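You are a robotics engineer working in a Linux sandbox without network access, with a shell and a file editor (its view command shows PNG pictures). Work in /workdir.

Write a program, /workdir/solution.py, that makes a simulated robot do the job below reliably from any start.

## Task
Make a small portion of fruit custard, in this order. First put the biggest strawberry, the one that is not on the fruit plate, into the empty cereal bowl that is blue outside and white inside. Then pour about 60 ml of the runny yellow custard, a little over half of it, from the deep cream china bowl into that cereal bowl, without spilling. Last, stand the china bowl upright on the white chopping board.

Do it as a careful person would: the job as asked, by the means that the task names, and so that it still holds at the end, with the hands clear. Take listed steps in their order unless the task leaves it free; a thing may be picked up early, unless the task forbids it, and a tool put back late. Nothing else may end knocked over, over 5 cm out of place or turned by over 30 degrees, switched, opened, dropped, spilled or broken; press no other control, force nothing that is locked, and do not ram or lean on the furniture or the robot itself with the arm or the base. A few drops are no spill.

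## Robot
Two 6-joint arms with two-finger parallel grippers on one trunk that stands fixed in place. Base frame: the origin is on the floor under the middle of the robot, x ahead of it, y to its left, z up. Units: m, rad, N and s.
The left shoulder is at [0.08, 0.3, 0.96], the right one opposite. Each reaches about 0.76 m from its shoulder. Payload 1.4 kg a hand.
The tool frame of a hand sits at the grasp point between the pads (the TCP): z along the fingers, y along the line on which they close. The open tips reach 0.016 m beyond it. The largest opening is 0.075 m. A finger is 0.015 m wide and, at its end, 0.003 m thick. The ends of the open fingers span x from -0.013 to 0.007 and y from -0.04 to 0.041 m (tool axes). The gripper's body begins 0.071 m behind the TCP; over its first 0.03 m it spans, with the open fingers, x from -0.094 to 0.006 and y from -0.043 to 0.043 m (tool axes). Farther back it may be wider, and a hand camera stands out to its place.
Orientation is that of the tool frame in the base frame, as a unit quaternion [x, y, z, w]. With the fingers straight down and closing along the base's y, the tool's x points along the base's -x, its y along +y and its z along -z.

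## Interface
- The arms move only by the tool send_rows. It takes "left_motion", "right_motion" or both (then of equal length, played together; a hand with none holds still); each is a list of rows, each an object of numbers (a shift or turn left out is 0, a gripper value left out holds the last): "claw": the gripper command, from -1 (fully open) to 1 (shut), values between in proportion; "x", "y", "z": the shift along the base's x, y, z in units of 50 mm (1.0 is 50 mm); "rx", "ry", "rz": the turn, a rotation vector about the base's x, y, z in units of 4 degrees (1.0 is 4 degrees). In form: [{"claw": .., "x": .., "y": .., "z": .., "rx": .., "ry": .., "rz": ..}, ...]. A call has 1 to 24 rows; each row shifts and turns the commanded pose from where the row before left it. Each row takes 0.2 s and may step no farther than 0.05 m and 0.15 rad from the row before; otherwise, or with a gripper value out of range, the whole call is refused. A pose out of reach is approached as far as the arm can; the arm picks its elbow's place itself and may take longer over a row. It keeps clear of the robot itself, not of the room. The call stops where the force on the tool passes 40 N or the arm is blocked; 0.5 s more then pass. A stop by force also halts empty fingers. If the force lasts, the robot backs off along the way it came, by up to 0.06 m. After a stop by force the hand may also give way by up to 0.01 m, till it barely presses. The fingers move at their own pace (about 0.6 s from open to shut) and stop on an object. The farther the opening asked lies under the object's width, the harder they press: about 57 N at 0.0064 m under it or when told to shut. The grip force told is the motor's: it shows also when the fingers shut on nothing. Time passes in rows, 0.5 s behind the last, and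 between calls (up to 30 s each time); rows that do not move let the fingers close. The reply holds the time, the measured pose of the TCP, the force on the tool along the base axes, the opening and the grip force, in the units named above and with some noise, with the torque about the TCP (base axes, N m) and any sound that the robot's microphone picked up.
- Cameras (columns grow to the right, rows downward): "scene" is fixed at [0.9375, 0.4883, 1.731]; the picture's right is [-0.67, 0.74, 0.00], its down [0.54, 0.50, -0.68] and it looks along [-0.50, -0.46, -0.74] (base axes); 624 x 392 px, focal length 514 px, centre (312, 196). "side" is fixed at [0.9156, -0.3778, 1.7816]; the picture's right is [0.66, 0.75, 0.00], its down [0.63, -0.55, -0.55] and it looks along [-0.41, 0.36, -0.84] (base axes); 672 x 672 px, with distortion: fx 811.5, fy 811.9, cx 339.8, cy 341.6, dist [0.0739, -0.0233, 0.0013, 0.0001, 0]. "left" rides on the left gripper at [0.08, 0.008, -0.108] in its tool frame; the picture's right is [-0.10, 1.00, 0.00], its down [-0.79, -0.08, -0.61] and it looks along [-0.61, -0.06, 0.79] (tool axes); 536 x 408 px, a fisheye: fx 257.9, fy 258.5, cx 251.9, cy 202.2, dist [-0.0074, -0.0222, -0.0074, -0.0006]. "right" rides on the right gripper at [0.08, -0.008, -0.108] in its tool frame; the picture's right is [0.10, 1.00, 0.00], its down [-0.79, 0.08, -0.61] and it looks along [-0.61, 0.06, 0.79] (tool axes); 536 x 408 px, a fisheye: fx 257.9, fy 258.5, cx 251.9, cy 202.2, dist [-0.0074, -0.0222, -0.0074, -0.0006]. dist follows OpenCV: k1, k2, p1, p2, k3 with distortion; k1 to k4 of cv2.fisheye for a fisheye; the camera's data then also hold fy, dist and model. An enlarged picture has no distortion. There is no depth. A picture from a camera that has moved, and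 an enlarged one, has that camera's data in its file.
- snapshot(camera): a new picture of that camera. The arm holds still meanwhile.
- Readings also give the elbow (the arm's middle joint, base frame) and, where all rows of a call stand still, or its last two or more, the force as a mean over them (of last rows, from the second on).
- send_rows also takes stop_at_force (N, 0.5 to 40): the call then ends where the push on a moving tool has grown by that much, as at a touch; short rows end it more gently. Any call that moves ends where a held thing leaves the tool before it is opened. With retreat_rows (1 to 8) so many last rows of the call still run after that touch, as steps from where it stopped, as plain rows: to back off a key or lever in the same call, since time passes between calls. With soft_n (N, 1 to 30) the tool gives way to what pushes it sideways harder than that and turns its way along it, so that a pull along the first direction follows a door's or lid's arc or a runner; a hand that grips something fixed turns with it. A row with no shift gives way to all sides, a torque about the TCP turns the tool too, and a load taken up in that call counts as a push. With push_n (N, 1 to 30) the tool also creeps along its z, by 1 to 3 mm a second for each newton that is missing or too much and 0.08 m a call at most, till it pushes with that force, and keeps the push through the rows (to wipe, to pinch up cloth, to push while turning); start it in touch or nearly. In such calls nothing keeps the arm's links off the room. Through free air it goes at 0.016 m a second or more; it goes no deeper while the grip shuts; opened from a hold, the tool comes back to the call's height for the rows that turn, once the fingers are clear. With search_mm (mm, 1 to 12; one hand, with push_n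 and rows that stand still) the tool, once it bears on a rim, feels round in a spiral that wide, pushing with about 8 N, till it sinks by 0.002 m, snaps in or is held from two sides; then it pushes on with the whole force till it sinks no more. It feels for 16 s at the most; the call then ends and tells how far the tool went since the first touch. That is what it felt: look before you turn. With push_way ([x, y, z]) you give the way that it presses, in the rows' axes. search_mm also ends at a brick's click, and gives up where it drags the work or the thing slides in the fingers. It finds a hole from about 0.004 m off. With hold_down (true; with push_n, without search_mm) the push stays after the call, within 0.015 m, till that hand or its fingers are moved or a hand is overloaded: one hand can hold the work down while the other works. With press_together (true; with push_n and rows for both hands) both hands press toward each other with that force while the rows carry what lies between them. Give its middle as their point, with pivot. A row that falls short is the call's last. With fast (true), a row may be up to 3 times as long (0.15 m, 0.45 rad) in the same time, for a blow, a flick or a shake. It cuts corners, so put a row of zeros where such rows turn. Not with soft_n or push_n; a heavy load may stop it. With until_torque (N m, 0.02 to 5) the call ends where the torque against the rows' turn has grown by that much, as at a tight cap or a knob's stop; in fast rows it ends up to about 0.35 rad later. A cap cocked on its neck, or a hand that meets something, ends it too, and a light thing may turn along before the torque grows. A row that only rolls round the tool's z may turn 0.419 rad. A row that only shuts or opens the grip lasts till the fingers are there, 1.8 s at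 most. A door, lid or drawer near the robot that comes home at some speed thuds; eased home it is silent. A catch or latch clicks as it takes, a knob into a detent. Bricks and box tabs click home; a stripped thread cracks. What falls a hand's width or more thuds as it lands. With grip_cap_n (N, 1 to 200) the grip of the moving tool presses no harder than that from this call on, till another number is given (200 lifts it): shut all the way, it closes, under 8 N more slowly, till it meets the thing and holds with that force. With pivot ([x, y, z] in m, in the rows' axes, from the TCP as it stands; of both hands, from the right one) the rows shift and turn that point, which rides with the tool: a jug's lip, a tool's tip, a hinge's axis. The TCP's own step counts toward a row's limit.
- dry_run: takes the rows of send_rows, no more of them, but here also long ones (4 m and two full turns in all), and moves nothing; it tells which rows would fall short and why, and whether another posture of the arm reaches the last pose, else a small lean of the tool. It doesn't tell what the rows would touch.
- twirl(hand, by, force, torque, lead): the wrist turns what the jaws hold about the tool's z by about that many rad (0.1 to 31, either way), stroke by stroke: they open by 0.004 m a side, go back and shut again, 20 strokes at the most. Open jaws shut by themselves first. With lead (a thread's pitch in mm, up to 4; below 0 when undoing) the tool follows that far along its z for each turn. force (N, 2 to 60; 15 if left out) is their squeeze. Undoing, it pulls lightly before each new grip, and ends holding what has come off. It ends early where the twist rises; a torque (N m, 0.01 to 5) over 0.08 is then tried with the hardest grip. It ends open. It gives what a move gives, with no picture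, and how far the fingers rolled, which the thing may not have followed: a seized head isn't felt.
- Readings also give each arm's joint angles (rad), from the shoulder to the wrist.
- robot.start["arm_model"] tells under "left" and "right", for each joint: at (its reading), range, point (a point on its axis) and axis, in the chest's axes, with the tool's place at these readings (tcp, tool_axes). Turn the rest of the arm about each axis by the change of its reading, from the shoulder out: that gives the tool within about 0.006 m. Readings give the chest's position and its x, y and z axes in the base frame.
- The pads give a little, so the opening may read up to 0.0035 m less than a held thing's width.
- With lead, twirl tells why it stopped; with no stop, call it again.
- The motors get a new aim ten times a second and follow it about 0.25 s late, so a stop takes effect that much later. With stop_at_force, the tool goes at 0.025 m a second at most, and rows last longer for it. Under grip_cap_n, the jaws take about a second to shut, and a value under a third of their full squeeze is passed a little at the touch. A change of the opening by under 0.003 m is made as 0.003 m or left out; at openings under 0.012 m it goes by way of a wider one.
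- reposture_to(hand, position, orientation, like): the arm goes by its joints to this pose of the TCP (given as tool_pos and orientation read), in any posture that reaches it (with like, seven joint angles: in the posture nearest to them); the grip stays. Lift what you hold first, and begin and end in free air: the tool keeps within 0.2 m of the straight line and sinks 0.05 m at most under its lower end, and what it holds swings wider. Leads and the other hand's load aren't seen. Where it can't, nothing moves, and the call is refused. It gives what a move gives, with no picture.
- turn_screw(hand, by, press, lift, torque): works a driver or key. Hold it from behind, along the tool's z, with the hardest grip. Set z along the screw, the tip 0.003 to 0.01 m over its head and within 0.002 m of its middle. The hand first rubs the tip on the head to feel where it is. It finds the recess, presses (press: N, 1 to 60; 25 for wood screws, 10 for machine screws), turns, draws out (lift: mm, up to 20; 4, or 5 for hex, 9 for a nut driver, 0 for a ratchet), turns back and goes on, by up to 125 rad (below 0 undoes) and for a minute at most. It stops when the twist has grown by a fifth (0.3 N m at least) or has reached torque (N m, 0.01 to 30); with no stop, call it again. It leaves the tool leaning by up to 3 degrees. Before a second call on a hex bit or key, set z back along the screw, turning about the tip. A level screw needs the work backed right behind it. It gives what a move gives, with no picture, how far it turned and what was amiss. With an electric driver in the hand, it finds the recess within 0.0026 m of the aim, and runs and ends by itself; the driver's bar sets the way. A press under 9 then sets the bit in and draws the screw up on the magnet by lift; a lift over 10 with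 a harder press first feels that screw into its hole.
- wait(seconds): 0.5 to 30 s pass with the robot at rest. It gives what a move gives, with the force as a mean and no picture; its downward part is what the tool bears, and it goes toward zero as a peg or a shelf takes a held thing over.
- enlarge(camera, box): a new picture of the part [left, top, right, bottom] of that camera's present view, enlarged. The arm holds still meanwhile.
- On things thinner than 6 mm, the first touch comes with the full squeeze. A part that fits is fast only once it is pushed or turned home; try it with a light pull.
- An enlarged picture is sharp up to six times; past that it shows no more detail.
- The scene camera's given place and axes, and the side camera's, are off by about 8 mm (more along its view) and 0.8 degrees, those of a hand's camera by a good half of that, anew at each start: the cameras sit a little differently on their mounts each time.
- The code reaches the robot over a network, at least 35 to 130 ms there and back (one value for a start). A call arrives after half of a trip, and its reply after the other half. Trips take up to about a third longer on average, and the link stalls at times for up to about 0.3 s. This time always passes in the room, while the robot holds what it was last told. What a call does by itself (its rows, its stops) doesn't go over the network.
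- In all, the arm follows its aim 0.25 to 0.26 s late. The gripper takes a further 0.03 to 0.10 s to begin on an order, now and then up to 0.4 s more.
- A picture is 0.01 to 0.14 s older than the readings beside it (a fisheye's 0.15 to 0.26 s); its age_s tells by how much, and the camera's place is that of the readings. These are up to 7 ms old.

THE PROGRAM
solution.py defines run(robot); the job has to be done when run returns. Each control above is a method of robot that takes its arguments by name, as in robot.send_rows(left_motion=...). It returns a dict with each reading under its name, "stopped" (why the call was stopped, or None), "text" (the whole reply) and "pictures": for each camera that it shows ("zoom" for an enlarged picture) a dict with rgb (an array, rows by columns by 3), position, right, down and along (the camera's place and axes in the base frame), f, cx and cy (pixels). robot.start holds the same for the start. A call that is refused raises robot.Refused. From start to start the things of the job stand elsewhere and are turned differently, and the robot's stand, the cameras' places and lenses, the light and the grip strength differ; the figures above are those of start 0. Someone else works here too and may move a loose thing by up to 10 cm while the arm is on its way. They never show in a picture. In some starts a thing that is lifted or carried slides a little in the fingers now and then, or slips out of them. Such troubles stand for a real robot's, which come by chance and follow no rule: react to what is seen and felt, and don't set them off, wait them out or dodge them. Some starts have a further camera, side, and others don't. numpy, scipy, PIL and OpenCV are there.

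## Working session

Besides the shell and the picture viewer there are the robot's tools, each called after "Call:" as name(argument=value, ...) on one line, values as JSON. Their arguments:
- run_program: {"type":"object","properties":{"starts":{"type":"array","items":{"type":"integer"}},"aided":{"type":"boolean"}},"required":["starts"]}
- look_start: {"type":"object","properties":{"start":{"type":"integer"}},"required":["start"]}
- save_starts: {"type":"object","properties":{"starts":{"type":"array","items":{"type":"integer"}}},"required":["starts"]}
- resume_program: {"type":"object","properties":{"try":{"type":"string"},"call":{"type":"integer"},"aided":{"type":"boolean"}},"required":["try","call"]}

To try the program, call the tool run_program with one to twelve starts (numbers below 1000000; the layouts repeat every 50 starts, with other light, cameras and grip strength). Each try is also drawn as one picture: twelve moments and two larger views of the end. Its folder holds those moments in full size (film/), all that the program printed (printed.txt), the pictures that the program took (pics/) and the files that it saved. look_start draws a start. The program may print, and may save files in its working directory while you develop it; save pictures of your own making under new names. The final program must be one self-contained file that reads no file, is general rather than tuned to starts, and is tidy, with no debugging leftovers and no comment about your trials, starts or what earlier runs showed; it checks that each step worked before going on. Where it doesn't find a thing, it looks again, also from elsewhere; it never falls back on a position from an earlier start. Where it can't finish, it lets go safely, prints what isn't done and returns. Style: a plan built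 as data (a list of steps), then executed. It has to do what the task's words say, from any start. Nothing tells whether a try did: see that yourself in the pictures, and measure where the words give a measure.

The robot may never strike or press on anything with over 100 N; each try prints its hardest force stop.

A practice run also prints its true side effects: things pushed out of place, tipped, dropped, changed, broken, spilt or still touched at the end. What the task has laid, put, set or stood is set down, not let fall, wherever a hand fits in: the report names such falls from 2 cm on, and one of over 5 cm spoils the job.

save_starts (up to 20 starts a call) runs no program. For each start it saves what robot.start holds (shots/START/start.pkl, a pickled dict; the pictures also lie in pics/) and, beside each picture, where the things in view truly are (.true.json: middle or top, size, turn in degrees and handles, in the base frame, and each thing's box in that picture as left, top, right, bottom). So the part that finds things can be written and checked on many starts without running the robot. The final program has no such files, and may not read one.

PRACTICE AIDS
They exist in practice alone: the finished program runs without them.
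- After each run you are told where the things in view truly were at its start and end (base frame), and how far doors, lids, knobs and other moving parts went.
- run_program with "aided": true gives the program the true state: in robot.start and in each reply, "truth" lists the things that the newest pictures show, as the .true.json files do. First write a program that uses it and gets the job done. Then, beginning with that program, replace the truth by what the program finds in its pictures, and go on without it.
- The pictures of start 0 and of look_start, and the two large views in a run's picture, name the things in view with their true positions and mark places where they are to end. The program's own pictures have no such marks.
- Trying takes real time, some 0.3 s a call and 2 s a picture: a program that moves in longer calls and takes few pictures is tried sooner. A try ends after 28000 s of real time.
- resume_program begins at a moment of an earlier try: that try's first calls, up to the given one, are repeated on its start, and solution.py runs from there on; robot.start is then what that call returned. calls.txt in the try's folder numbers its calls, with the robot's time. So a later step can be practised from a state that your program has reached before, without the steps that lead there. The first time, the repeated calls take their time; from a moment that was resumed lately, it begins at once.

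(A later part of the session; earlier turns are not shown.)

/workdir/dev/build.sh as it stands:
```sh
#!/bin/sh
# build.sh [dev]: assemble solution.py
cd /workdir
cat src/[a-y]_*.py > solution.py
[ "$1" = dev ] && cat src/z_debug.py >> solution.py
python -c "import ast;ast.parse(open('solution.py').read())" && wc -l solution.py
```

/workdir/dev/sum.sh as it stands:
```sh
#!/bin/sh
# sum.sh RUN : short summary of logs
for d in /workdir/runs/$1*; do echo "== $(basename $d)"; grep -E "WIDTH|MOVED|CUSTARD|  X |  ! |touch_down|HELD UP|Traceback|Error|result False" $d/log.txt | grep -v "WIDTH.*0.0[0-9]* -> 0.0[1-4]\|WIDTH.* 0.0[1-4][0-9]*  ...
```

View /workdir/dev/m1.png

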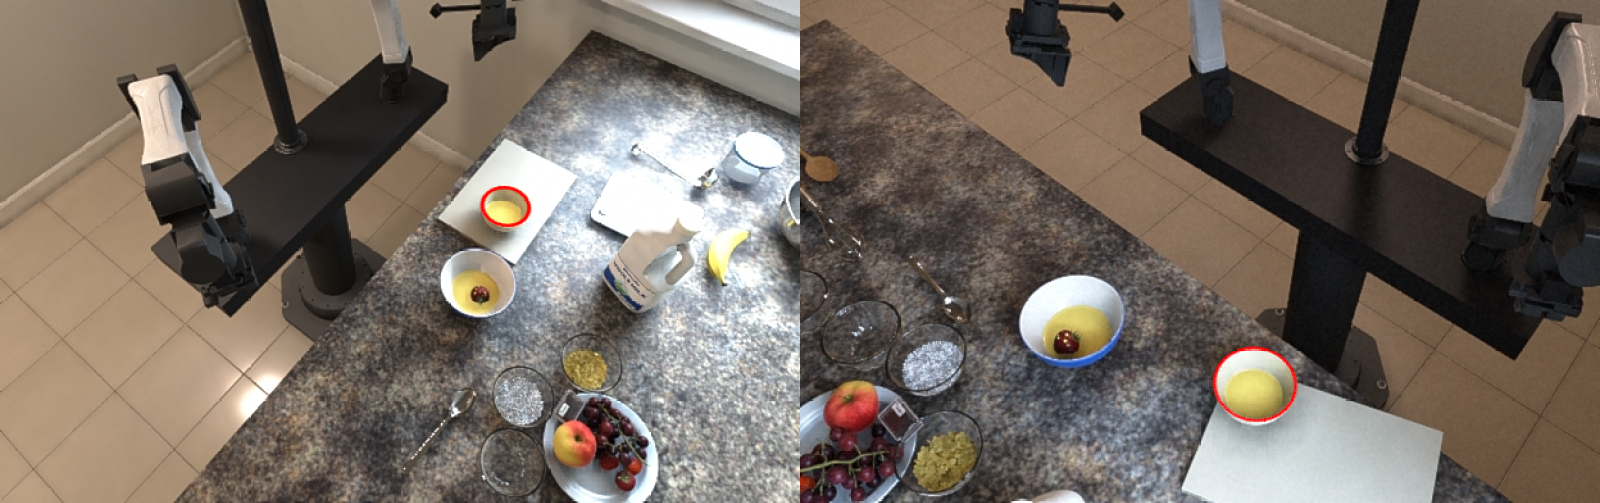

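```bash
cd /workdir && sh dev/build.sh dev
sh dev/sum.sh 057 120 | grep -v "WIDTH\|touch_down" | grep -v "^==.*961064" | awk '/^==/{printf "\n%s ",$2;next} /gauge/{printf "%s ",$6;next} {printf "[%s] ",$0}' | cut -c1-400
```

```text
1659 solution.py

057_start160420 0.0 51.8 58.2 
057_start178429 0.0 40.6 42.3 42.2 59.0 
057_start219362 0.0 53.1 57.9 
057_start302966 0.0 51.2 60.0 
057_start398281 0.0 48.6 59.7 
057_start495673 0.0 48.7 61.5 
057_start554721 0.0 48.8 53.2 62.3 
057_start71204 0.0 46.6 47.1 47.8 59.5 
057_start893903 0.0 47.0 48.8 48.7 49.6 58.2 [ 80.0 ! call 58 stopped in row 7 (right hand): the held thing left the tool; the commanded pose is now the measured one ] [ 82.1 X settle Trouble('the right arm was stopped: stopped in row 7 (right hand): the held thing left the tool; the comm] 0.0 49.2 49.5 52.0 52.2 55.1 55.4 57.2 
057_start973033 0.0 46.8 58.9 
057_start976967 0.0 60.6 
```

Call:
run_program(starts=[67634,6955,62460,19028,21768,19935,65924,23902,36756,40613,62207,68888])

```text
start 67634: the program ran to its end; ended at 245 s after 190 calls; force stops 0; side effects: strawberry broken; picture: runs/058_start67634/film.png
truly, at the start (base frame, m): big strawberry middle [0.554, -0.024, 0.918], turned 160.0 degrees; cereal bowl middle [0.546, -0.15, 0.934], turned 179.0 degrees; deep china bowl middle [0.527, -0.304, 0.926], turned -7.0 degrees; chopping board top [0.51, 0.264, 0.912], turned 78.0 degrees; chopping board middle [0.51, 0.264, 0.906], turned 78.0 degrees; top counter drawer middle [0.632, -0.3, 0.771], slid to 0.0 (shut 0.0, open 0.475); spoon middle [0.682, -0.365, 0.909], turned 85.0 degrees; baking cupboard door middle [0.434, 0.313, 0.506], turned to 0.0 degrees (shut 0.0, open 108.0); kitchen scale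 tare button middle [0.708, 0.239, 0.919], slid to -0.0 (shut 0.0, open 0.002); second counter drawer middle [0.632, -0.3, 0.629], slid to 0.0 (shut 0.0, open 0.475)
truly, at the end (base frame, m): big strawberry middle [0.55, -0.155, 0.926], turned 177.0 degrees; cereal bowl middle [0.547, -0.154, 0.934], turned 178.0 degrees; deep china bowl middle [0.519, 0.196, 0.938], turned 35.0 degrees; chopping board top [0.51, 0.264, 0.912], turned 78.0 degrees; chopping board middle [0.51, 0.264, 0.906], turned 78.0 degrees; spoon middle [0.682, -0.365, 0.909], turned 85.0 degrees; top counter drawer middle [0.632, -0.3, 0.771], slid to 0.0 (shut 0.0, open 0.475)
truly, parts that move: top counter drawer slides from 0 (shut) to 475 (open) mm: 0 at the start, 0 to 0 on the way, 0 at the end; baking cupboard door turns from 0 (shut) to 108 (open) degrees: 0 at the start, 0 to 0 on the way, 0 at the end; kitchen scale tare button slides from 0 (shut) to 2 (open) mm: -0 at the start, -0 to -0 on the way, -0 at the end; second counter drawer slides from 0 (shut) to 475 (open) mm: 0 at the start, 0 to 0 on the way, 0 at the end
Done, with about 58 ml of custard poured.

start 6955: the program ran to its end; ended at 191 s after 156 calls; force stops 0; side effects: none; picture: runs/058_start6955/film.png
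truly, at the start (base frame, m): big strawberry middle [0.458, -0.155, 0.918], turned -51.0 degrees; cereal bowl middle [0.592, -0.095, 0.934], turned -90.0 degrees; deep china bowl middle [0.553, -0.36, 0.926], turned 1.0 degrees; chopping board top [0.521, 0.229, 0.912], turned -81.0 degrees; chopping board middle [0.521, 0.229, 0.906], turned -81.0 degrees; top counter drawer middle [0.632, -0.25, 0.771], slid to 0.0 (shut 0.0, open 0.475); spoon middle [0.682, -0.315, 0.909], turned 85.0 degrees; kitchen scale tare button middle [0.708, 0.289, 0.919], slid to -0.0 (shut 0.0, open 0.002); baking cupboard door middle [0.434, 0.363, 0.506], turned to 0.0 degrees (shut 0.0, open 108.0); second counter drawer middle [0.632, -0.25, 0.629], slid to 0.0 (shut 0.0, open 0.475)
truly, at the end (base frame, m): big strawberry middle [0.604, -0.084, 0.926], turned -43.0 degrees; cereal bowl middle [0.592, -0.095, 0.934], turned -90.0 degrees; deep china bowl middle [0.536, 0.173, 0.938], turned 47.0 degrees; chopping board top [0.521, 0.229, 0.912], turned -81.0 degrees; chopping board middle [0.521, 0.229, 0.906], turned -81.0 degrees; spoon middle [0.682, -0.315, 0.909], turned 85.0 degrees; top counter drawer middle [0.632, -0.25, 0.771], slid to 0.0 (shut 0.0, open 0.475)
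truly, parts that move: top counter drawer slides from 0 (shut) to 475 (open) mm: 0 at the start, 0 to 0 on the way, 0 at the end; kitchen scale tare button slides from 0 (shut) to 2 (open) mm: -0 at the start, -0 to -0 on the way, -0 at the end; baking cupboard door turns from 0 (shut) to 108 (open) degrees: 0 at the start, 0 to 0 on the way, 0 at the end; second counter drawer slides from 0 (shut) to 475 (open) mm: 0 at the start, 0 to 0 on the way, 0 at the end
Done, with about 59 ml of custard poured.

start 62460: the program ran to its end; ended at 203 s after 170 calls; force stops 0; side effects: none; picture: runs/058_start62460/film.png
truly, at the start (base frame, m): big strawberry middle [0.465, -0.183, 0.918], turned 156.0 degrees; cereal bowl middle [0.642, -0.145, 0.934], turned -90.0 degrees; deep china bowl middle [0.531, -0.306, 0.926], turned -17.0 degrees; chopping board top [0.557, 0.106, 0.912], turned 98.0 degrees; chopping board middle [0.557, 0.106, 0.906], turned 98.0 degrees; kitchen scale tare button middle [0.758, 0.239, 0.919], slid to -0.0 (shut 0.0, open 0.002); top counter drawer middle [0.682, -0.3, 0.771], slid to 0.0 (shut 0.0, open 0.475); baking cupboard door middle [0.484, 0.313, 0.506], turned to 0.0 degrees (shut 0.0, open 108.0); spoon middle [0.732, -0.365, 0.909], turned 85.0 degrees; kitchen scale middle [0.84, 0.3, 0.909], turned -86.0 degrees
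truly, at the end (base frame, m): big strawberry middle [0.661, -0.14, 0.926], turned 146.0 degrees; cereal bowl middle [0.642, -0.145, 0.934], turned -90.0 degrees; deep china bowl middle [0.583, 0.051, 0.938], turned 19.0 degrees; chopping board top [0.557, 0.106, 0.912], turned 99.0 degrees; chopping board middle [0.557, 0.106, 0.906], turned 99.0 degrees; kitchen scale tare button middle [0.758, 0.239, 0.919], slid to -0.0 (shut 0.0, open 0.002)
truly, parts that move: kitchen scale tare button slides from 0 (shut) to 2 (open) mm: -0 at the start, -0 to -0 on the way, -0 at the end; top counter drawer slides from 0 (shut) to 475 (open) mm: 0 at the start, 0 to 0 on the way, 0 at the end; baking cupboard door turns from 0 (shut) to 108 (open) degrees: 0 at the start, 0 to 0 on the way, 0 at the end; second counter drawer slides from 0 (shut) to 475 (open) mm: 0 at the start, 0 to 0 on the way, 0 at the end
Done, with about 59 ml of custard poured.

start 19028: the program ran to its end; ended at 182 s after 137 calls; force stops 0; side effects: none; picture: runs/058_start19028/film.png
truly, at the start (base frame, m): big strawberry middle [0.413, -0.118, 0.918], turned -97.0 degrees; cereal bowl middle [0.613, -0.042, 0.934], turned 1.0 degrees; deep china bowl middle [0.446, -0.291, 0.926], turned -85.0 degrees; chopping board top [0.501, 0.277, 0.912], turned -106.0 degrees; chopping board middle [0.501, 0.277, 0.906], turned -106.0 degrees; top counter drawer middle [0.632, -0.25, 0.771], slid to 0.0 (shut 0.0, open 0.475); spoon middle [0.682, -0.315, 0.909], turned 85.0 degrees; kitchen scale tare button middle [0.708, 0.289, 0.919], slid to -0.0 (shut 0.0, open 0.002); baking cupboard door middle [0.434, 0.363, 0.506], turned to 0.0 degrees (shut 0.0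, open 108.0); second counter drawer middle [0.632, -0.25, 0.629], slid to 0.0 (shut 0.0, open 0.475)
truly, at the end (base frame, m): big strawberry middle [0.59, -0.052, 0.922], turned -46.0 degrees; cereal bowl middle [0.613, -0.042, 0.934], turned 1.0 degrees; deep china bowl middle [0.47, 0.216, 0.938], turned -33.0 degrees; chopping board top [0.501, 0.277, 0.912], turned -106.0 degrees; chopping board middle [0.501, 0.277, 0.906], turned -106.0 degrees
truly, parts that move: top counter drawer slides from 0 (shut) to 475 (open) mm: 0 at the start, 0 to 0 on the way, 0 at the end; kitchen scale tare button slides from 0 (shut) to 2 (open) mm: -0 at the start, -0 to -0 on the way, -0 at the end; baking cupboard door turns from 0 (shut) to 108 (open) degrees: 0 at the start, 0 to 0 on the way, 0 at the end; second counter drawer slides from 0 (shut) to 475 (open) mm: 0 at the start, 0 to 0 on the way, 0 at the end
Done, with about 57 ml of custard poured.

start 21768: the program ran to its end; ended at 279 s after 238 calls; force stops 0; side effects: none; picture: runs/058_start21768/film.png
truly, at the start (base frame, m): big strawberry middle [0.476, 0.074, 0.918], turned 84.0 degrees; cereal bowl middle [0.603, 0.003, 0.934], turned 100.0 degrees; deep china bowl middle [0.552, -0.269, 0.926], turned -26.0 degrees; chopping board top [0.569, 0.289, 0.912], turned 83.0 degrees; chopping board middle [0.569, 0.289, 0.906], turned 83.0 degrees; top counter drawer middle [0.682, -0.2, 0.771], slid to 0.0 (shut 0.0, open 0.475); spoon middle [0.732, -0.265, 0.909], turned 85.0 degrees; kitchen scale tare button middle [0.758, 0.339, 0.919], slid to -0.0 (shut 0.0, open 0.002); second counter drawer middle [0.682, -0.2, 0.629], slid to 0.0 (shut 0.0, open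 0.475); baking cupboard door middle [0.484, 0.413, 0.506], turned to 0.0 degrees (shut 0.0, open 108.0)
truly, at the end (base frame, m): big strawberry middle [0.609, 0.007, 0.92], turned 156.0 degrees; cereal bowl middle [0.603, 0.003, 0.934], turned 100.0 degrees; deep china bowl middle [0.526, 0.217, 0.938], turned 13.0 degrees; chopping board top [0.569, 0.289, 0.912], turned 83.0 degrees; chopping board middle [0.569, 0.289, 0.906], turned 83.0 degrees; spoon middle [0.732, -0.265, 0.909], turned 85.0 degrees; kitchen scale tare button middle [0.758, 0.339, 0.919], slid to -0.0 (shut 0.0, open 0.002); top counter drawer middle [0.682, -0.2, 0.771], slid to 0.0 (shut 0.0, open 0.475)
truly, parts that move: top counter drawer slides from 0 (shut) to 475 (open) mm: 0 at the start, 0 to 0 on the way, 0 at the end; kitchen scale tare button slides from 0 (shut) to 2 (open) mm: -0 at the start, -0 to -0 on the way, -0 at the end; second counter drawer slides from 0 (shut) to 475 (open) mm: 0 at the start, 0 to 0 on the way, 0 at the end; baking cupboard door turns from 0 (shut) to 108 (open) degrees: 0 at the start, 0 to 0 on the way, 0 at the end
Done, with about 64 ml of custard poured.

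start 19935: the program ran to its end; ended at 281 s after 216 calls; force stops 0; side effects: none; picture: runs/058_start19935/film.png
truly, at the start (base frame, m): big strawberry middle [0.417, -0.066, 0.918], turned -140.0 degrees; cereal bowl middle [0.612, -0.044, 0.934], turned 88.0 degrees; deep china bowl middle [0.45, -0.249, 0.926], turned -165.0 degrees; chopping board top [0.51, 0.221, 0.912], turned 80.0 degrees; chopping board middle [0.51, 0.221, 0.906], turned 80.0 degrees; top counter drawer middle [0.632, -0.25, 0.771], slid to 0.0 (shut 0.0, open 0.475); kitchen scale tare button middle [0.708, 0.289, 0.919], slid to -0.0 (shut 0.0, open 0.002); spoon middle [0.682, -0.315, 0.909], turned 85.0 degrees; baking cupboard door middle [0.434, 0.363, 0.506], turned to 0.0 degrees (shut 0.0, open 108.0); second counter drawer middle [0.632, -0.25, 0.629], slid to 0.0 (shut 0.0, open 0.475)
truly, at the end (base frame, m): big strawberry middle [0.599, -0.037, 0.925], turned -2.0 degrees; cereal bowl middle [0.612, -0.044, 0.934], turned 88.0 degrees; deep china bowl middle [0.523, 0.161, 0.938], turned -126.0 degrees; chopping board top [0.51, 0.221, 0.912], turned 80.0 degrees; chopping board middle [0.51, 0.221, 0.906], turned 80.0 degrees; kitchen scale tare button middle [0.708, 0.289, 0.919], slid to -0.0 (shut 0.0, open 0.002)
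truly, parts that move: top counter drawer slides from 0 (shut) to 475 (open) mm: 0 at the start, 0 to 0 on the way, 0 at the end; kitchen scale tare button slides from 0 (shut) to 2 (open) mm: -0 at the start, -0 to -0 on the way, -0 at the end; baking cupboard door turns from 0 (shut) to 108 (open) degrees: 0 at the start, 0 to 0 on the way, 0 at the end; second counter drawer slides from 0 (shut) to 475 (open) mm: 0 at the start, 0 to 0 on the way, 0 at the end
Done, with about 58 ml of custard poured.

start 65924: the program ran to its end; ended at 237 s after 197 calls; force stops 0; side effects: none; picture: runs/058_start65924/film.png
truly, at the start (base frame, m): big strawberry middle [0.442, -0.148, 0.918], turned -83.0 degrees; cereal bowl middle [0.574, -0.057, 0.934], turned -22.0 degrees; deep china bowl middle [0.504, -0.251, 0.926], turned -86.0 degrees; chopping board top [0.499, 0.29, 0.912], turned -112.0 degrees; chopping board middle [0.499, 0.29, 0.906], turned -112.0 degrees; top counter drawer middle [0.632, -0.25, 0.771], slid to 0.0 (shut 0.0, open 0.475); spoon middle [0.682, -0.315, 0.909], turned 85.0 degrees; kitchen scale tare button middle [0.708, 0.289, 0.919], slid to -0.0 (shut 0.0, open 0.002); baking cupboard door middle [0.434, 0.363, 0.506], turned to 0.0 degrees (shut 0.0, open 108.0); second counter drawer middle [0.632, -0.25, 0.629], slid to 0.0 (shut 0.0, open 0.475)
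truly, at the end (base frame, m): big strawberry middle [0.592, -0.048, 0.926], turned -72.0 degrees; cereal bowl middle [0.574, -0.057, 0.934], turned -22.0 degrees; deep china bowl middle [0.467, 0.241, 0.938], turned -41.0 degrees; chopping board top [0.499, 0.29, 0.912], turned -112.0 degrees; chopping board middle [0.499, 0.29, 0.906], turned -112.0 degrees; spoon middle [0.682, -0.315, 0.909], turned 85.0 degrees; top counter drawer middle [0.632, -0.25, 0.771], slid to 0.0 (shut 0.0, open 0.475); kitchen scale tare button middle [0.708, 0.289, 0.919], slid to -0.0 (shut 0.0, open 0.002)
truly, parts that move: top counter drawer slides from 0 (shut) to 475 (open) mm: 0 at the start, 0 to 0 on the way, 0 at the end; kitchen scale tare button slides from 0 (shut) to 2 (open) mm: -0 at the start, -0 to -0 on the way, -0 at the end; baking cupboard door turns from 0 (shut) to 108 (open) degrees: 0 at the start, 0 to 0 on the way, 0 at the end; second counter drawer slides from 0 (shut) to 475 (open) mm: 0 at the start, 0 to 0 on the way, 0 at the end
Done, with about 57 ml of custard poured.

start 23902: the program ran to its end; ended at 228 s after 191 calls; force stops 0; side effects: cereal bowl was pushed out of place; picture: runs/058_start23902/film.png
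truly, at the start (base frame, m): big strawberry middle [0.556, -0.012, 0.918], turned 117.0 degrees; cereal bowl middle [0.707, -0.028, 0.934], turned -98.0 degrees; deep china bowl middle [0.557, -0.237, 0.926], turned -50.0 degrees; chopping board top [0.615, 0.234, 0.912], turned -81.0 degrees; chopping board middle [0.615, 0.234, 0.906], turned -81.0 degrees; top counter drawer middle [0.732, -0.25, 0.771], slid to 0.0 (shut 0.0, open 0.475); spoon middle [0.782, -0.315, 0.909], turned 85.0 degrees; baking cupboard door middle [0.534, 0.363, 0.506], turned to 0.0 degrees (shut 0.0, open 108.0); second counter drawer middle [0.732, -0.25, 0.629], slid to 0.0 (shut 0.0, open 0.475)
truly, at the end (base frame, m): big strawberry middle [0.65, -0.062, 0.926], turned 160.0 degrees; cereal bowl middle [0.631, -0.066, 0.934], turned -100.0 degrees; deep china bowl middle [0.607, 0.136, 0.938], turned -18.0 degrees; chopping board top [0.615, 0.234, 0.912], turned -81.0 degrees; chopping board middle [0.615, 0.234, 0.906], turned -81.0 degrees; spoon middle [0.782, -0.315, 0.909], turned 85.0 degrees
truly, parts that move: top counter drawer slides from 0 (shut) to 475 (open) mm: 0 at the start, 0 to 0 on the way, 0 at the end; baking cupboard door turns from 0 (shut) to 108 (open) degrees: 0 at the start, 0 to 0 on the way, 0 at the end; second counter drawer slides from 0 (shut) to 475 (open) mm: 0 at the start, 0 to 0 on the way, 0 at the end; kitchen scale tare button slides from 0 (shut) to 2 (open) mm: -0 at the start, -0 to -0 on the way, -0 at the end
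Done, with about 61 ml of custard poured.

start 36756: the program ran to its end; ended at 251 s after 217 calls; force stops 0; side effects: none; picture: runs/058_start36756/film.png
truly, at the start (base frame, m): big strawberry middle [0.463, 0.025, 0.918], turned 98.0 degrees; cereal bowl middle [0.662, -0.04, 0.934], turned -101.0 degrees; deep china bowl middle [0.581, -0.257, 0.926], turned 147.0 degrees; chopping board top [0.553, 0.35, 0.912], turned -178.0 degrees; chopping board middle [0.553, 0.35, 0.906], turned -178.0 degrees; top counter drawer middle [0.682, -0.2, 0.771], slid to 0.0 (shut 0.0, open 0.475); spoon middle [0.732, -0.265, 0.909], turned 85.0 degrees; second counter drawer middle [0.682, -0.2, 0.629], slid to 0.0 (shut 0.0, open 0.475); baking cupboard door middle [0.484, 0.413, 0.506], turned to 0.0 degrees (shut 0.0, open 108.0)
truly, at the end (base frame, m): big strawberry middle [0.658, -0.042, 0.92], turned 134.0 degrees; cereal bowl middle [0.662, -0.04, 0.934], turned -101.0 degrees; deep china bowl middle [0.525, 0.324, 0.938], turned -156.0 degrees; chopping board top [0.553, 0.35, 0.912], turned -178.0 degrees; chopping board middle [0.553, 0.35, 0.906], turned -178.0 degrees; spoon middle [0.732, -0.265, 0.909], turned 85.0 degrees; top counter drawer middle [0.682, -0.2, 0.771], slid to 0.0 (shut 0.0, open 0.475)
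truly, parts that move: top counter drawer slides from 0 (shut) to 475 (open) mm: 0 at the start, 0 to 0 on the way, 0 at the end; second counter drawer slides from 0 (shut) to 475 (open) mm: 0 at the start, 0 to 0 on the way, 0 at the end; baking cupboard door turns from 0 (shut) to 108 (open) degrees: 0 at the start, 0 to 0 on the way, 0 at the end; kitchen scale tare button slides from 0 (shut) to 2 (open) mm: -0 at the start, -0 to -0 on the way, -0 at the end
Done, with about 61 ml of custard poured.

start 40613: the program ran to its end; ended at 231 s after 177 calls; force stops 0; side effects: none; picture: runs/058_start40613/film.png
truly, at the start (base frame, m): big strawberry middle [0.534, -0.033, 0.918], turned -53.0 degrees; cereal bowl middle [0.673, -0.085, 0.934], turned 179.0 degrees; deep china bowl middle [0.587, -0.309, 0.926], turned 177.0 degrees; chopping board top [0.562, 0.242, 0.912], turned 97.0 degrees; chopping board middle [0.562, 0.242, 0.906], turned 97.0 degrees; top counter drawer middle [0.682, -0.3, 0.771], slid to 0.0 (shut 0.0, open 0.475); spoon middle [0.732, -0.365, 0.909], turned 85.0 degrees; kitchen scale tare button middle [0.758, 0.239, 0.919], slid to -0.0 (shut 0.0, open 0.002); second counter drawer middle [0.682, -0.3, 0.629], slid to 0.0 (shut 0.0, open 0.475); baking cupboard door middle [0.484, 0.313, 0.506], turned to 0.0 degrees (shut 0.0, open 108.0); glass sugar bowl middle [0.82, -0.238, 0.926], turned -90.0 degrees; kitchen scale middle [0.84, 0.3, 0.909], turned -86.0 degrees
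truly, at the end (base frame, m): big strawberry middle [0.689, -0.077, 0.927], turned -61.0 degrees; cereal bowl middle [0.668, -0.085, 0.934], turned 177.0 degrees; deep china bowl middle [0.557, 0.168, 0.938], turned -147.0 degrees; chopping board top [0.562, 0.242, 0.912], turned 97.0 degrees; chopping board middle [0.562, 0.242, 0.906], turned 97.0 degrees; spoon middle [0.732, -0.365, 0.909], turned 85.0 degrees; kitchen scale tare button middle [0.758, 0.239, 0.919], slid to -0.0 (shut 0.0, open 0.002); top counter drawer middle [0.682, -0.3, 0.771], slid to 0.0 (shut 0.0, open 0.475)
truly, parts that move: top counter drawer slides from 0 (shut) to 475 (open) mm: 0 at the start, 0 to 0 on the way, 0 at the end; kitchen scale tare button slides from 0 (shut) to 2 (open) mm: -0 at the start, -0 to -0 on the way, -0 at the end; second counter drawer slides from 0 (shut) to 475 (open) mm: 0 at the start, 0 to 0 on the way, 0 at the end; baking cupboard door turns from 0 (shut) to 108 (open) degrees: 0 at the start, 0 to 0 on the way, 0 at the end
Done, with about 59 ml of custard poured.

start 62207: the program ran to its end; ended at 365 s after 330 calls; force stops 0; side effects: none; picture: runs/058_start62207/film.png
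truly, at the start (base frame, m): big strawberry middle [0.448, -0.128, 0.918], turned -61.0 degrees; cereal bowl middle [0.601, -0.051, 0.934], turned -98.0 degrees; deep china bowl middle [0.536, -0.261, 0.926], turned -146.0 degrees; chopping board top [0.483, 0.222, 0.912], turned -79.0 degrees; chopping board middle [0.483, 0.222, 0.906], turned -79.0 degrees; top counter drawer middle [0.632, -0.25, 0.771], slid to 0.0 (shut 0.0, open 0.475); spoon middle [0.682, -0.315, 0.909], turned 85.0 degrees; kitchen scale tare button middle [0.708, 0.289, 0.919], slid to -0.0 (shut 0.0, open 0.002); baking cupboard door middle [0.434, 0.363, 0.506], turned to 0.0 degrees (shut 0.0, open 108.0); second counter drawer middle [0.632, -0.25, 0.629], slid to 0.0 (shut 0.0, open 0.475)
truly, at the end (base frame, m): big strawberry middle [0.612, -0.043, 0.926], turned -87.0 degrees; cereal bowl middle [0.601, -0.051, 0.934], turned -97.0 degrees; deep china bowl middle [0.49, 0.175, 0.938], turned -116.0 degrees; chopping board top [0.483, 0.222, 0.912], turned -79.0 degrees; chopping board middle [0.483, 0.222, 0.906], turned -79.0 degrees; spoon middle [0.682, -0.315, 0.909], turned 85.0 degrees; kitchen scale tare button middle [0.708, 0.289, 0.919], slid to -0.0 (shut 0.0, open 0.002)
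truly, parts that move: top counter drawer slides from 0 (shut) to 475 (open) mm: 0 at the start, 0 to 0 on the way, 0 at the end; kitchen scale tare button slides from 0 (shut) to 2 (open) mm: -0 at the start, -0 to -0 on the way, -0 at the end; baking cupboard door turns from 0 (shut) to 108 (open) degrees: 0 at the start, 0 to 0 on the way, 0 at the end; second counter drawer slides from 0 (shut) to 475 (open) mm: 0 at the start, 0 to 0 on the way, 0 at the end
Trouble while trying to pour 60 ml of custard into the cereal bowl: the china bowl has slid too far in the fingers.
Trouble while trying to pour 60 ml of custard into the cereal bowl: the china bowl has slid too far in the fingers.
Trouble while trying to pour 60 ml of custard into the cereal bowl: the china bowl has slid too far in the fingers.
Done, with about 63 ml of custard poured.

start 68888: the program ran to its end; ended at 292 s after 251 calls; force stops 0; side effects: spilled 6 ml or g; something was spilt; picture: runs/058_start68888/film.png
truly, at the start (base frame, m): big strawberry middle [0.478, 0.003, 0.918], turned 164.0 degrees; cereal bowl middle [0.608, -0.131, 0.934], turned -90.0 degrees; deep china bowl middle [0.503, -0.309, 0.926], turned 160.0 degrees; chopping board top [0.513, 0.317, 0.912], turned -74.0 degrees; chopping board middle [0.513, 0.317, 0.906], turned -74.0 degrees; top counter drawer middle [0.632, -0.25, 0.771], slid to 0.0 (shut 0.0, open 0.475); spoon middle [0.682, -0.315, 0.909], turned 85.0 degrees; kitchen scale tare button middle [0.708, 0.289, 0.919], slid to -0.0 (shut 0.0, open 0.002); baking cupboard door middle [0.434, 0.363, 0.506], turned to 0.0 degrees (shut 0.0, open 108.0); second counter drawer middle [0.632, -0.25, 0.629], slid to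 0.0 (shut 0.0, open 0.475)
truly, at the end (base frame, m): big strawberry middle [0.61, -0.132, 0.926], turned 144.0 degrees; cereal bowl middle [0.608, -0.131, 0.934], turned -90.0 degrees; deep china bowl middle [0.512, 0.248, 0.938], turned -142.0 degrees; chopping board top [0.513, 0.317, 0.912], turned -74.0 degrees; chopping board middle [0.513, 0.317, 0.906], turned -74.0 degrees; spoon middle [0.682, -0.315, 0.909], turned 85.0 degrees; top counter drawer middle [0.632, -0.25, 0.771], slid to 0.0 (shut 0.0, open 0.475); kitchen scale tare button middle [0.708, 0.289, 0.919], slid to -0.0 (shut 0.0, open 0.002)
truly, parts that move: top counter drawer slides from 0 (shut) to 475 (open) mm: 0 at the start, 0 to 0 on the way, 0 at the end; kitchen scale tare button slides from 0 (shut) to 2 (open) mm: -0 at the start, -0 to -0 on the way, -0 at the end; baking cupboard door turns from 0 (shut) to 108 (open) degrees: 0 at the start, 0 to 0 on the way, 0 at the end; second counter drawer slides from 0 (shut) to 475 (open) mm: 0 at the start, 0 to 0 on the way, 0 at the end
Trouble while trying to pour 60 ml of custard into the cereal bowl: the right arm was stopped: stopped in row 7 (right hand): the held thing left the tool; the commanded pose is now the measured one.
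Done, with about 60 ml of custard poured.
```

```bash
cd /workdir && sed -n '1,/STEP pour/p' runs/058_start67634/log.txt | cut -c1-190 | grep -v level_by
```

```text
   0.0 cwd /workdir/runs/058_start67634
   0.0 STEP find the things call 0
   0.0      find_board 001_scene [492.0 244.0 912.0] tilt 90.0 sup 0.98
   0.0      find_board 002_side [508.0 268.0 912.0] tilt 90.0 sup 0.87
   0.0      find_berry 001_scene [533.5 -28.7 913.5] tilt 0.0 sup 1.00
   0.0      find_berry 002_side [547.5 -13.8 919.1] tilt 0.0 sup 1.00
   0.0      find_cereal 001_scene [529.4 -166.1 969.5] tilt 1.4 sup 1.00
   0.0      find_cereal 002_side [545.0 -147.4 961.6] tilt 0.7 sup 1.00
   0.0      find_china 001_scene [516.6 -325.5 963.3] tilt 1.4 sup 1.00
   0.0      find_china 002_side [523.9 -294.8 950.2] tilt 0.9 sup 0.89
   0.0 STEP result True
   0.0 STEP put the strawberry into the cereal bowl call 2
   0.0   before open [306.7 -298.6 884.7] w 0.0749   
   4.0     berry_grip_pose [538.8 -23.4 920.6] pitch 50 roll 0 rel [-3.0 0.5 2.6]
   9.1   swing (calls 5-5) right at [536.2 -25.3 1012.8] dq [ 0.   -0.02  0.01  0.    0.   -0.01]
   9.9   settle (calls 6-6) right to [538.8 -23.4 1005.6] miss [0.0 -0.6 -1.4] [-0.2 -0.1  0.1] elbow 0.99
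   9.9      find_berry 007_right [562.1 -14.2 921.3] tilt 0.0 sup 1.00
   9.9     berry_grip_pose [559.1 -13.6 920.6] pitch 50 roll 0 rel [-3.0 0.6 2.6]
  11.2   swing (calls 8-8) right at [560.2 -9.7 1007.8] dq [ 0.01 -0.01  0.01 -0.02  0.01  0.  ]
  12.0   settle (calls 9-9) right to [559.1 -13.6 1005.6] miss [0.3 -0.1 0.6] [-0.  -0.1 -0.2] elbow 0.71
  12.0      find_berry 010_right [558.6 -15.8 918.6] tilt 0.0 sup 1.00
  12.0      find_cereal 011_scene [530.1 -167.4 970.8] tilt 1.1 sup 1.00
  12.0      find_cereal 012_side None
  12.0      find_china 011_scene [516.4 -325.4 963.1] tilt 1.4 sup 1.00
  12.0      find_china 012_side None
  12.0     berry_grip_pose [555.7 -15.8 920.8] pitch 45 roll 0 rel [-2.8 0.0 2.8]
  17.6   settle (calls 13-14) right to [555.7 -15.8 960.8] miss [-0.0 0.4 -2.3] [-0.2  0.2  0.1] elbow 0.99
  17.6      find_berry 015_right [558.4 -17.2 917.7] tilt 0.0 sup 1.00
  17.6      find_cereal 016_scene [530.5 -168.3 971.8] tilt 1.1 sup 0.95
  17.6      find_cereal 017_side None
  17.6      find_china 016_scene [516.2 -325.2 962.8] tilt 1.3 sup 1.00
  17.6      find_china 017_side None
  17.6     berry_grip_pose [555.6 -17.2 920.8] pitch 45 roll 0 rel [-2.8 0.0 2.8]
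  21.7   settle (calls 18-18) right to [555.6 -17.2 960.8] miss [0.4 -0.2 0.5] [ 0.  -0.   0.1] elbow 0.99
  25.9   come_down (calls 19-22) miss [-0.8 -0.1 1.7]
  29.8   shut (calls 23-23) right at [556.6 -18.6 920.6] width 0.0363 force 1.1
  29.8   before open [556.6 -18.6 920.6] w 0.0363   
  34.5   shut (calls 25-25) right at [557.2 -19.2 920.5] width 0.0310 force 17.4
  37.2    WIDTH call 26 send_rows 0.031 -> 0.032 [0.5557, -0.0199, 1.0027]
  37.2     berry_release_pose [534.1 -163.2 933.1] pitch 34 roll 0 rel [5.5 1.6 -34.9]
  42.5   swing (calls 28-28) right at [481.0 -176.8 1027.7] dq [ 0.01  0.01  0.   -0.    0.01  0.01]
  43.9   settle (calls 29-29) right to [481.3 -178.5 1033.0] miss [-0.2 1.2 -3.0] [-0.2  0.4  0.2] elbow 1.35
  43.9      find_cereal 030_right [552.1 -154.3 972.1] tilt 1.9 sup 0.73
  43.9     berry_release_pose [555.7 -152.7 933.1] pitch 34 roll 0 rel [5.5 1.6 -34.9]
  46.6   swing (calls 31-31) right at [502.5 -169.7 1041.4] dq [-0.   -0.02 -0.    0.   -0.   -0.  ]
  48.0   settle (calls 32-32) right to [503.0 -168.3 1033.0] miss [0.4 -0.2 0.2] [ 0.1 -0.   0. ] elbow 1.26
  48.0      find_cereal 033_right [549.7 -151.0 968.4] tilt 0.3 sup 0.82
  48.0      find_china 034_scene [516.5 -325.4 963.2] tilt 1.4 sup 1.00
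  48.0      find_china 035_side None
  48.0     berry_release_pose [555.2 -149.6 933.1] pitch 34 roll 0 rel [5.5 1.7 -34.9]
  51.7   settle (calls 36-36) right to [502.6 -165.5 1033.0] miss [0.5 -1.4 0.4] [-0.2  0.   0. ] elbow 1.26
  55.8   come_down (calls 37-37) miss [0.5 2.4 -0.4]
  55.8   before open [555.7 -147.2 932.7] w 0.0320   
  62.4   swing (calls 41-41) right at [279.7 -299.0 1030.9] dq [ 0.   -0.   -0.02  0.    0.    0.  ]
  62.4      find_cereal 042_scene [530.4 -169.2 968.4] tilt 1.6 sup 1.00
  62.4      find_cereal 043_side [546.5 -151.4 961.3] tilt 1.0 sup 1.00
  63.5   swing (calls 44-44) right at [275.0 -299.8 1025.0] dq [-0.01 -0.01  0.    0.   -0.   -0.  ]
  71.5   shut (calls 46-46) left at [304.7 298.7 1004.4] width 0.0000 force 46.4
  75.2   swing (calls 47-47) left at [516.9 -44.4 1174.3] dq [ 0.    0.01 -0.04  0.02  0.01 -0.  ]
  75.2      find_cereal 048_left [544.2 -155.1 974.0] tilt 1.4 sup 1.00
  75.2      fit_cereal 049_left [547.7 -150.2 963.4] tilt 0.6 sup 0.89
  75.2      berry_in 049_left True
  75.2 STEP result True
  75.2 STEP pour 60 ml of custard into the cereal bowl call 49
```

```bash
cd /workdir && sed -n '1,/STEP pour/p' runs/058_start23902/log.txt | cut -c1-170 | grep -v "level_by\|find_china\|find_board"; grep "find_cereal.*left" runs/058_start23902/log.txt | cut -c1-100
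```

```text
   0.0 cwd /workdir/runs/058_start23902
   0.0 STEP find the things call 0
   0.0      find_berry 001_scene [562.0 -5.4 918.6] tilt 0.0 sup 1.00
   0.0      find_berry 002_side [550.3 -15.9 918.4] tilt 0.0 sup 1.00
   0.0      find_cereal 001_scene [702.9 -28.0 963.9] tilt 1.1 sup 1.00
   0.0      find_cereal 002_side [698.8 -26.2 963.7] tilt 0.9 sup 0.75
   0.0 STEP result True
   0.0 STEP put the strawberry into the cereal bowl call 2
   0.0   before open [399.8 -299.0 885.9] w 0.0750   
   4.1     rim_grip_pose [697.2 -97.9 958.0] pitch 61 roll 16 rel [-6.2 -69.7 -10.0]
   8.7   swing (calls 5-5) right at [626.5 -120.7 1039.1] dq [-0.01 -0.01 -0.01  0.05 -0.02 -0.  ]
  11.0   settle (calls 6-8) right to [632.4 -118.5 1038.0] miss [0.3 1.4 -2.8] [0.1 0.  0. ] elbow 1.24 trail [-1.9 -2.0 3.3] [2.3 2.2 2.6]
  11.0      find_cereal 009_right [711.0 -20.0 994.9] tilt 5.5 sup 0.87
  11.0     rim_grip_pose [701.3 -91.8 958.0] pitch 57 roll 16 rel [-5.8 -69.8 -10.0]
  14.3   settle (calls 12-12) right to [672.1 -101.3 1014.0] miss [-1.0 -0.0 1.6] [-0.9 -0.3 -0.3] elbow 0.98
  14.3      find_cereal 013_right [707.4 -23.2 973.0] tilt 0.2 sup 0.69
  14.3     rim_grip_pose [701.4 -92.8 958.0] pitch 57 roll 16 rel [-5.9 -69.8 -10.0]
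  16.9   settle (calls 16-16) right to [672.1 -102.3 1014.0] miss [-1.1 1.6 0.5] [0.1 0.1 0.3] elbow 0.97
  19.3   come_down (calls 17-17) miss [-1.1 1.2 -1.8]
  20.8    WIDTH call 18 send_rows 0.038 -> 0.0098 [0.701, -0.0926, 0.9763]
  20.8   shut (calls 18-18) right at [701.0 -92.6 955.0] width 0.0098 force 52.6
  24.6   before open [666.3 -107.5 954.3] w 0.0096   
  25.5    WIDTH call 21 send_rows 0.0096 -> 0.0396 [0.6656, -0.1082, 0.9747]
  27.7   settle (calls 22-22) right to [645.3 -114.2 994.3] miss [-0.5 -2.2 -6.1] [-0.3  1.1 -0.1] elbow 1.30
  31.4   swing (calls 24-24) right at [372.3 -301.8 1021.1] dq [-0.01  0.   -0.05  0.03 -0.01 -0.01]
  31.4      find_cereal 025_scene [672.4 -36.5 965.0] tilt 1.1 sup 1.00
  31.4      find_cereal 026_side [667.6 -36.6 965.0] tilt 0.8 sup 0.77
  31.4   align_cameras (calls 24-26) scene[-3.0 -3.5 0.0] side[3.8 1.9 0.0]
  32.4   swing (calls 27-27) right at [366.7 -298.4 1010.5] dq [-0.   -0.   -0.    0.01 -0.01  0.  ]
  32.4      find_berry 028_scene [551.5 -8.2 915.7] tilt 0.0 sup 1.00
  32.4      find_berry 029_side [554.0 -14.3 918.2] tilt 0.0 sup 1.00
  32.4      find_cereal 028_scene [669.3 -40.0 965.0] tilt 1.2 sup 1.00
  32.4      find_cereal 029_side [671.4 -34.8 965.1] tilt 0.8 sup 0.77
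  32.4   before open [366.7 -298.4 1010.5] w 0.0396   
  36.0     berry_grip_pose [551.6 -11.4 921.1] pitch 40 roll 0 rel [-2.4 -0.9 3.1]
  38.8   swing (calls 31-31) right at [548.6 -9.8 1009.2] dq [ 0.01 -0.02  0.02 -0.01  0.    0.  ]
  39.6   settle (calls 32-32) right to [551.6 -11.4 1006.1] miss [0.6 2.8 1.2] [ 0.1 -0.5  0.1] elbow 0.85
  39.6      find_berry 033_right [551.1 -6.7 917.3] tilt 0.0 sup 1.00
  39.6      find_cereal 034_scene [624.5 -67.9 965.5] tilt 1.3 sup 0.99
  39.6      find_cereal 035_side [625.9 -63.5 965.8] tilt 0.5 sup 1.00
  39.6     berry_grip_pose [548.2 -5.7 920.6] pitch 50 roll 0 rel [-2.9 1.0 2.6]
  44.7   swing (calls 36-36) right at [550.5 -6.9 1007.4] dq [-0.01  0.01 -0.02  0.01 -0.01  0.  ]
  46.4   settle (calls 37-38) right to [548.2 -5.7 1005.6] miss [1.1 0.6 -1.5] [-0.2 -0.3 -0.1] elbow 0.67
  46.4      find_berry 039_right [549.0 7.1 914.9] tilt 0.0 sup 1.00
  46.4      find_cereal 040_scene [624.1 -68.1 965.1] tilt 1.3 sup 1.00
  46.4      find_cereal 041_side [626.1 -64.1 966.5] tilt 0.4 sup 1.00
  46.4     berry_grip_pose [546.1 8.1 920.6] pitch 50 roll 0 rel [-2.9 0.9 2.6]
  50.7   settle (calls 42-42) right to [546.1 8.1 960.6] miss [0.1 -3.1 -0.4] [-1.  -0.1 -0.8] elbow 0.91
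  50.7      find_berry 043_right [551.6 5.2 914.6] tilt 0.0 sup 1.00
  50.7      find_cereal 044_scene [625.8 -67.8 965.8] tilt 1.3 sup 1.00
  50.7      find_cereal 045_side [627.0 -64.2 966.4] tilt 0.4 sup 1.00
  50.7     berry_grip_pose [548.7 6.1 920.6] pitch 50 roll 0 rel [-2.9 1.0 2.6]
  55.3   settle (calls 46-47) right to [548.7 6.1 960.6] miss [-1.1 1.8 -1.1] [0.4 0.1 0.4] elbow 0.95
  57.0   come_down (calls 48-48) miss [-1.4 0.7 2.0]
  60.8   shut (calls 49-49) right at [547.8 5.2 922.8] width 0.0356 force 4.4
  62.8     berry_release_pose [640.3 -61.1 937.8] pitch 42 roll 0 rel [12.3 5.1 -30.2]
  65.3   swing (calls 51-51) right at [595.0 -79.7 1020.7] dq [ 0.    0.03 -0.01 -0.    0.01  0.01]
  67.8   settle (calls 52-54) right to [591.9 -81.0 1033.0] miss [-0.7 -0.0 3.8] [ 0.4 -0.5  0.4] elbow 0.76 trail [1.2 0.1 -4.9] [-1.6 0.9 4.6]
  67.8      find_cereal 055_right [634.9 -63.4 970.8] tilt 3.2 sup 0.82
  67.8     berry_release_pose [645.1 -55.2 937.6] pitch 46 roll 0 rel [12.1 5.1 -30.4]
  71.7   settle (calls 58-59) right to [596.7 -75.4 1033.0] miss [-1.0 2.1 1.3] [-0.4 -0.2  0.1] elbow 0.90
  76.7   come_down (calls 60-62) miss [0.6 1.2 1.0]
  76.7   before open [645.7 -54.0 938.6] w 0.0356   
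  83.3   swing (calls 66-66) right at [368.0 -300.3 1020.9] dq [-0.   -0.   -0.02  0.02  0.   -0.  ]
  83.3      find_cereal 067_scene [625.4 -68.7 964.6] tilt 1.5 sup 1.00
  83.3      find_cereal 068_side [627.2 -62.8 964.9] tilt 0.7 sup 1.00
  84.4   swing (calls 69-69) right at [368.3 -300.3 1015.5] dq [-0.   -0.   -0.    0.01  0.    0.  ]
  92.0   shut (calls 71-71) left at [397.0 301.5 1009.6] width 0.0000 force 40.9
  96.3   swing (calls 72-72) left at [589.7 41.7 1166.9] dq [ 0.   -0.01  0.01  0.    0.01 -0.  ]
  96.3      find_cereal 073_left [623.3 -72.6 985.1] tilt 1.7 sup 1.00
  96.3      fit_cereal 074_left [623.9 -66.1 961.5] tilt 0.5 sup 0.93
  96.3      berry_in 074_left True
  96.3 STEP result True
  96.3 STEP pour 60 ml of custard into the cereal bowl call 74
  96.3      find_cereal 073_left [623.3 -72.6 985.1] tilt 1.7 sup 1.00
 122.1      find_cereal 099_left [622.1 -63.9 964.4] tilt 0.1 sup 1.00
 126.2      find_cereal 103_left [622.1 -64.2 968.4] tilt 0.2 sup 0.84
 128.6      find_cereal 108_left [631.5 -56.6 968.0] tilt 0.1 sup 0.84
 157.4      find_cereal 131_left [631.6 -56.4 967.8] tilt 0.2 sup 0.84
 158.8      find_cereal 134_left [631.1 -56.7 968.2] tilt 0.1 sup 0.89
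 188.8      find_cereal 158_left [632.3 -60.0 967.8] tilt 0.1 sup 0.85
 190.1      find_cereal 161_left [632.4 -59.8 967.9] tilt 0.2 sup 0.83
 194.9      find_cereal 168_left [631.6 -59.9 968.1] tilt 0.0 sup 0.83
```

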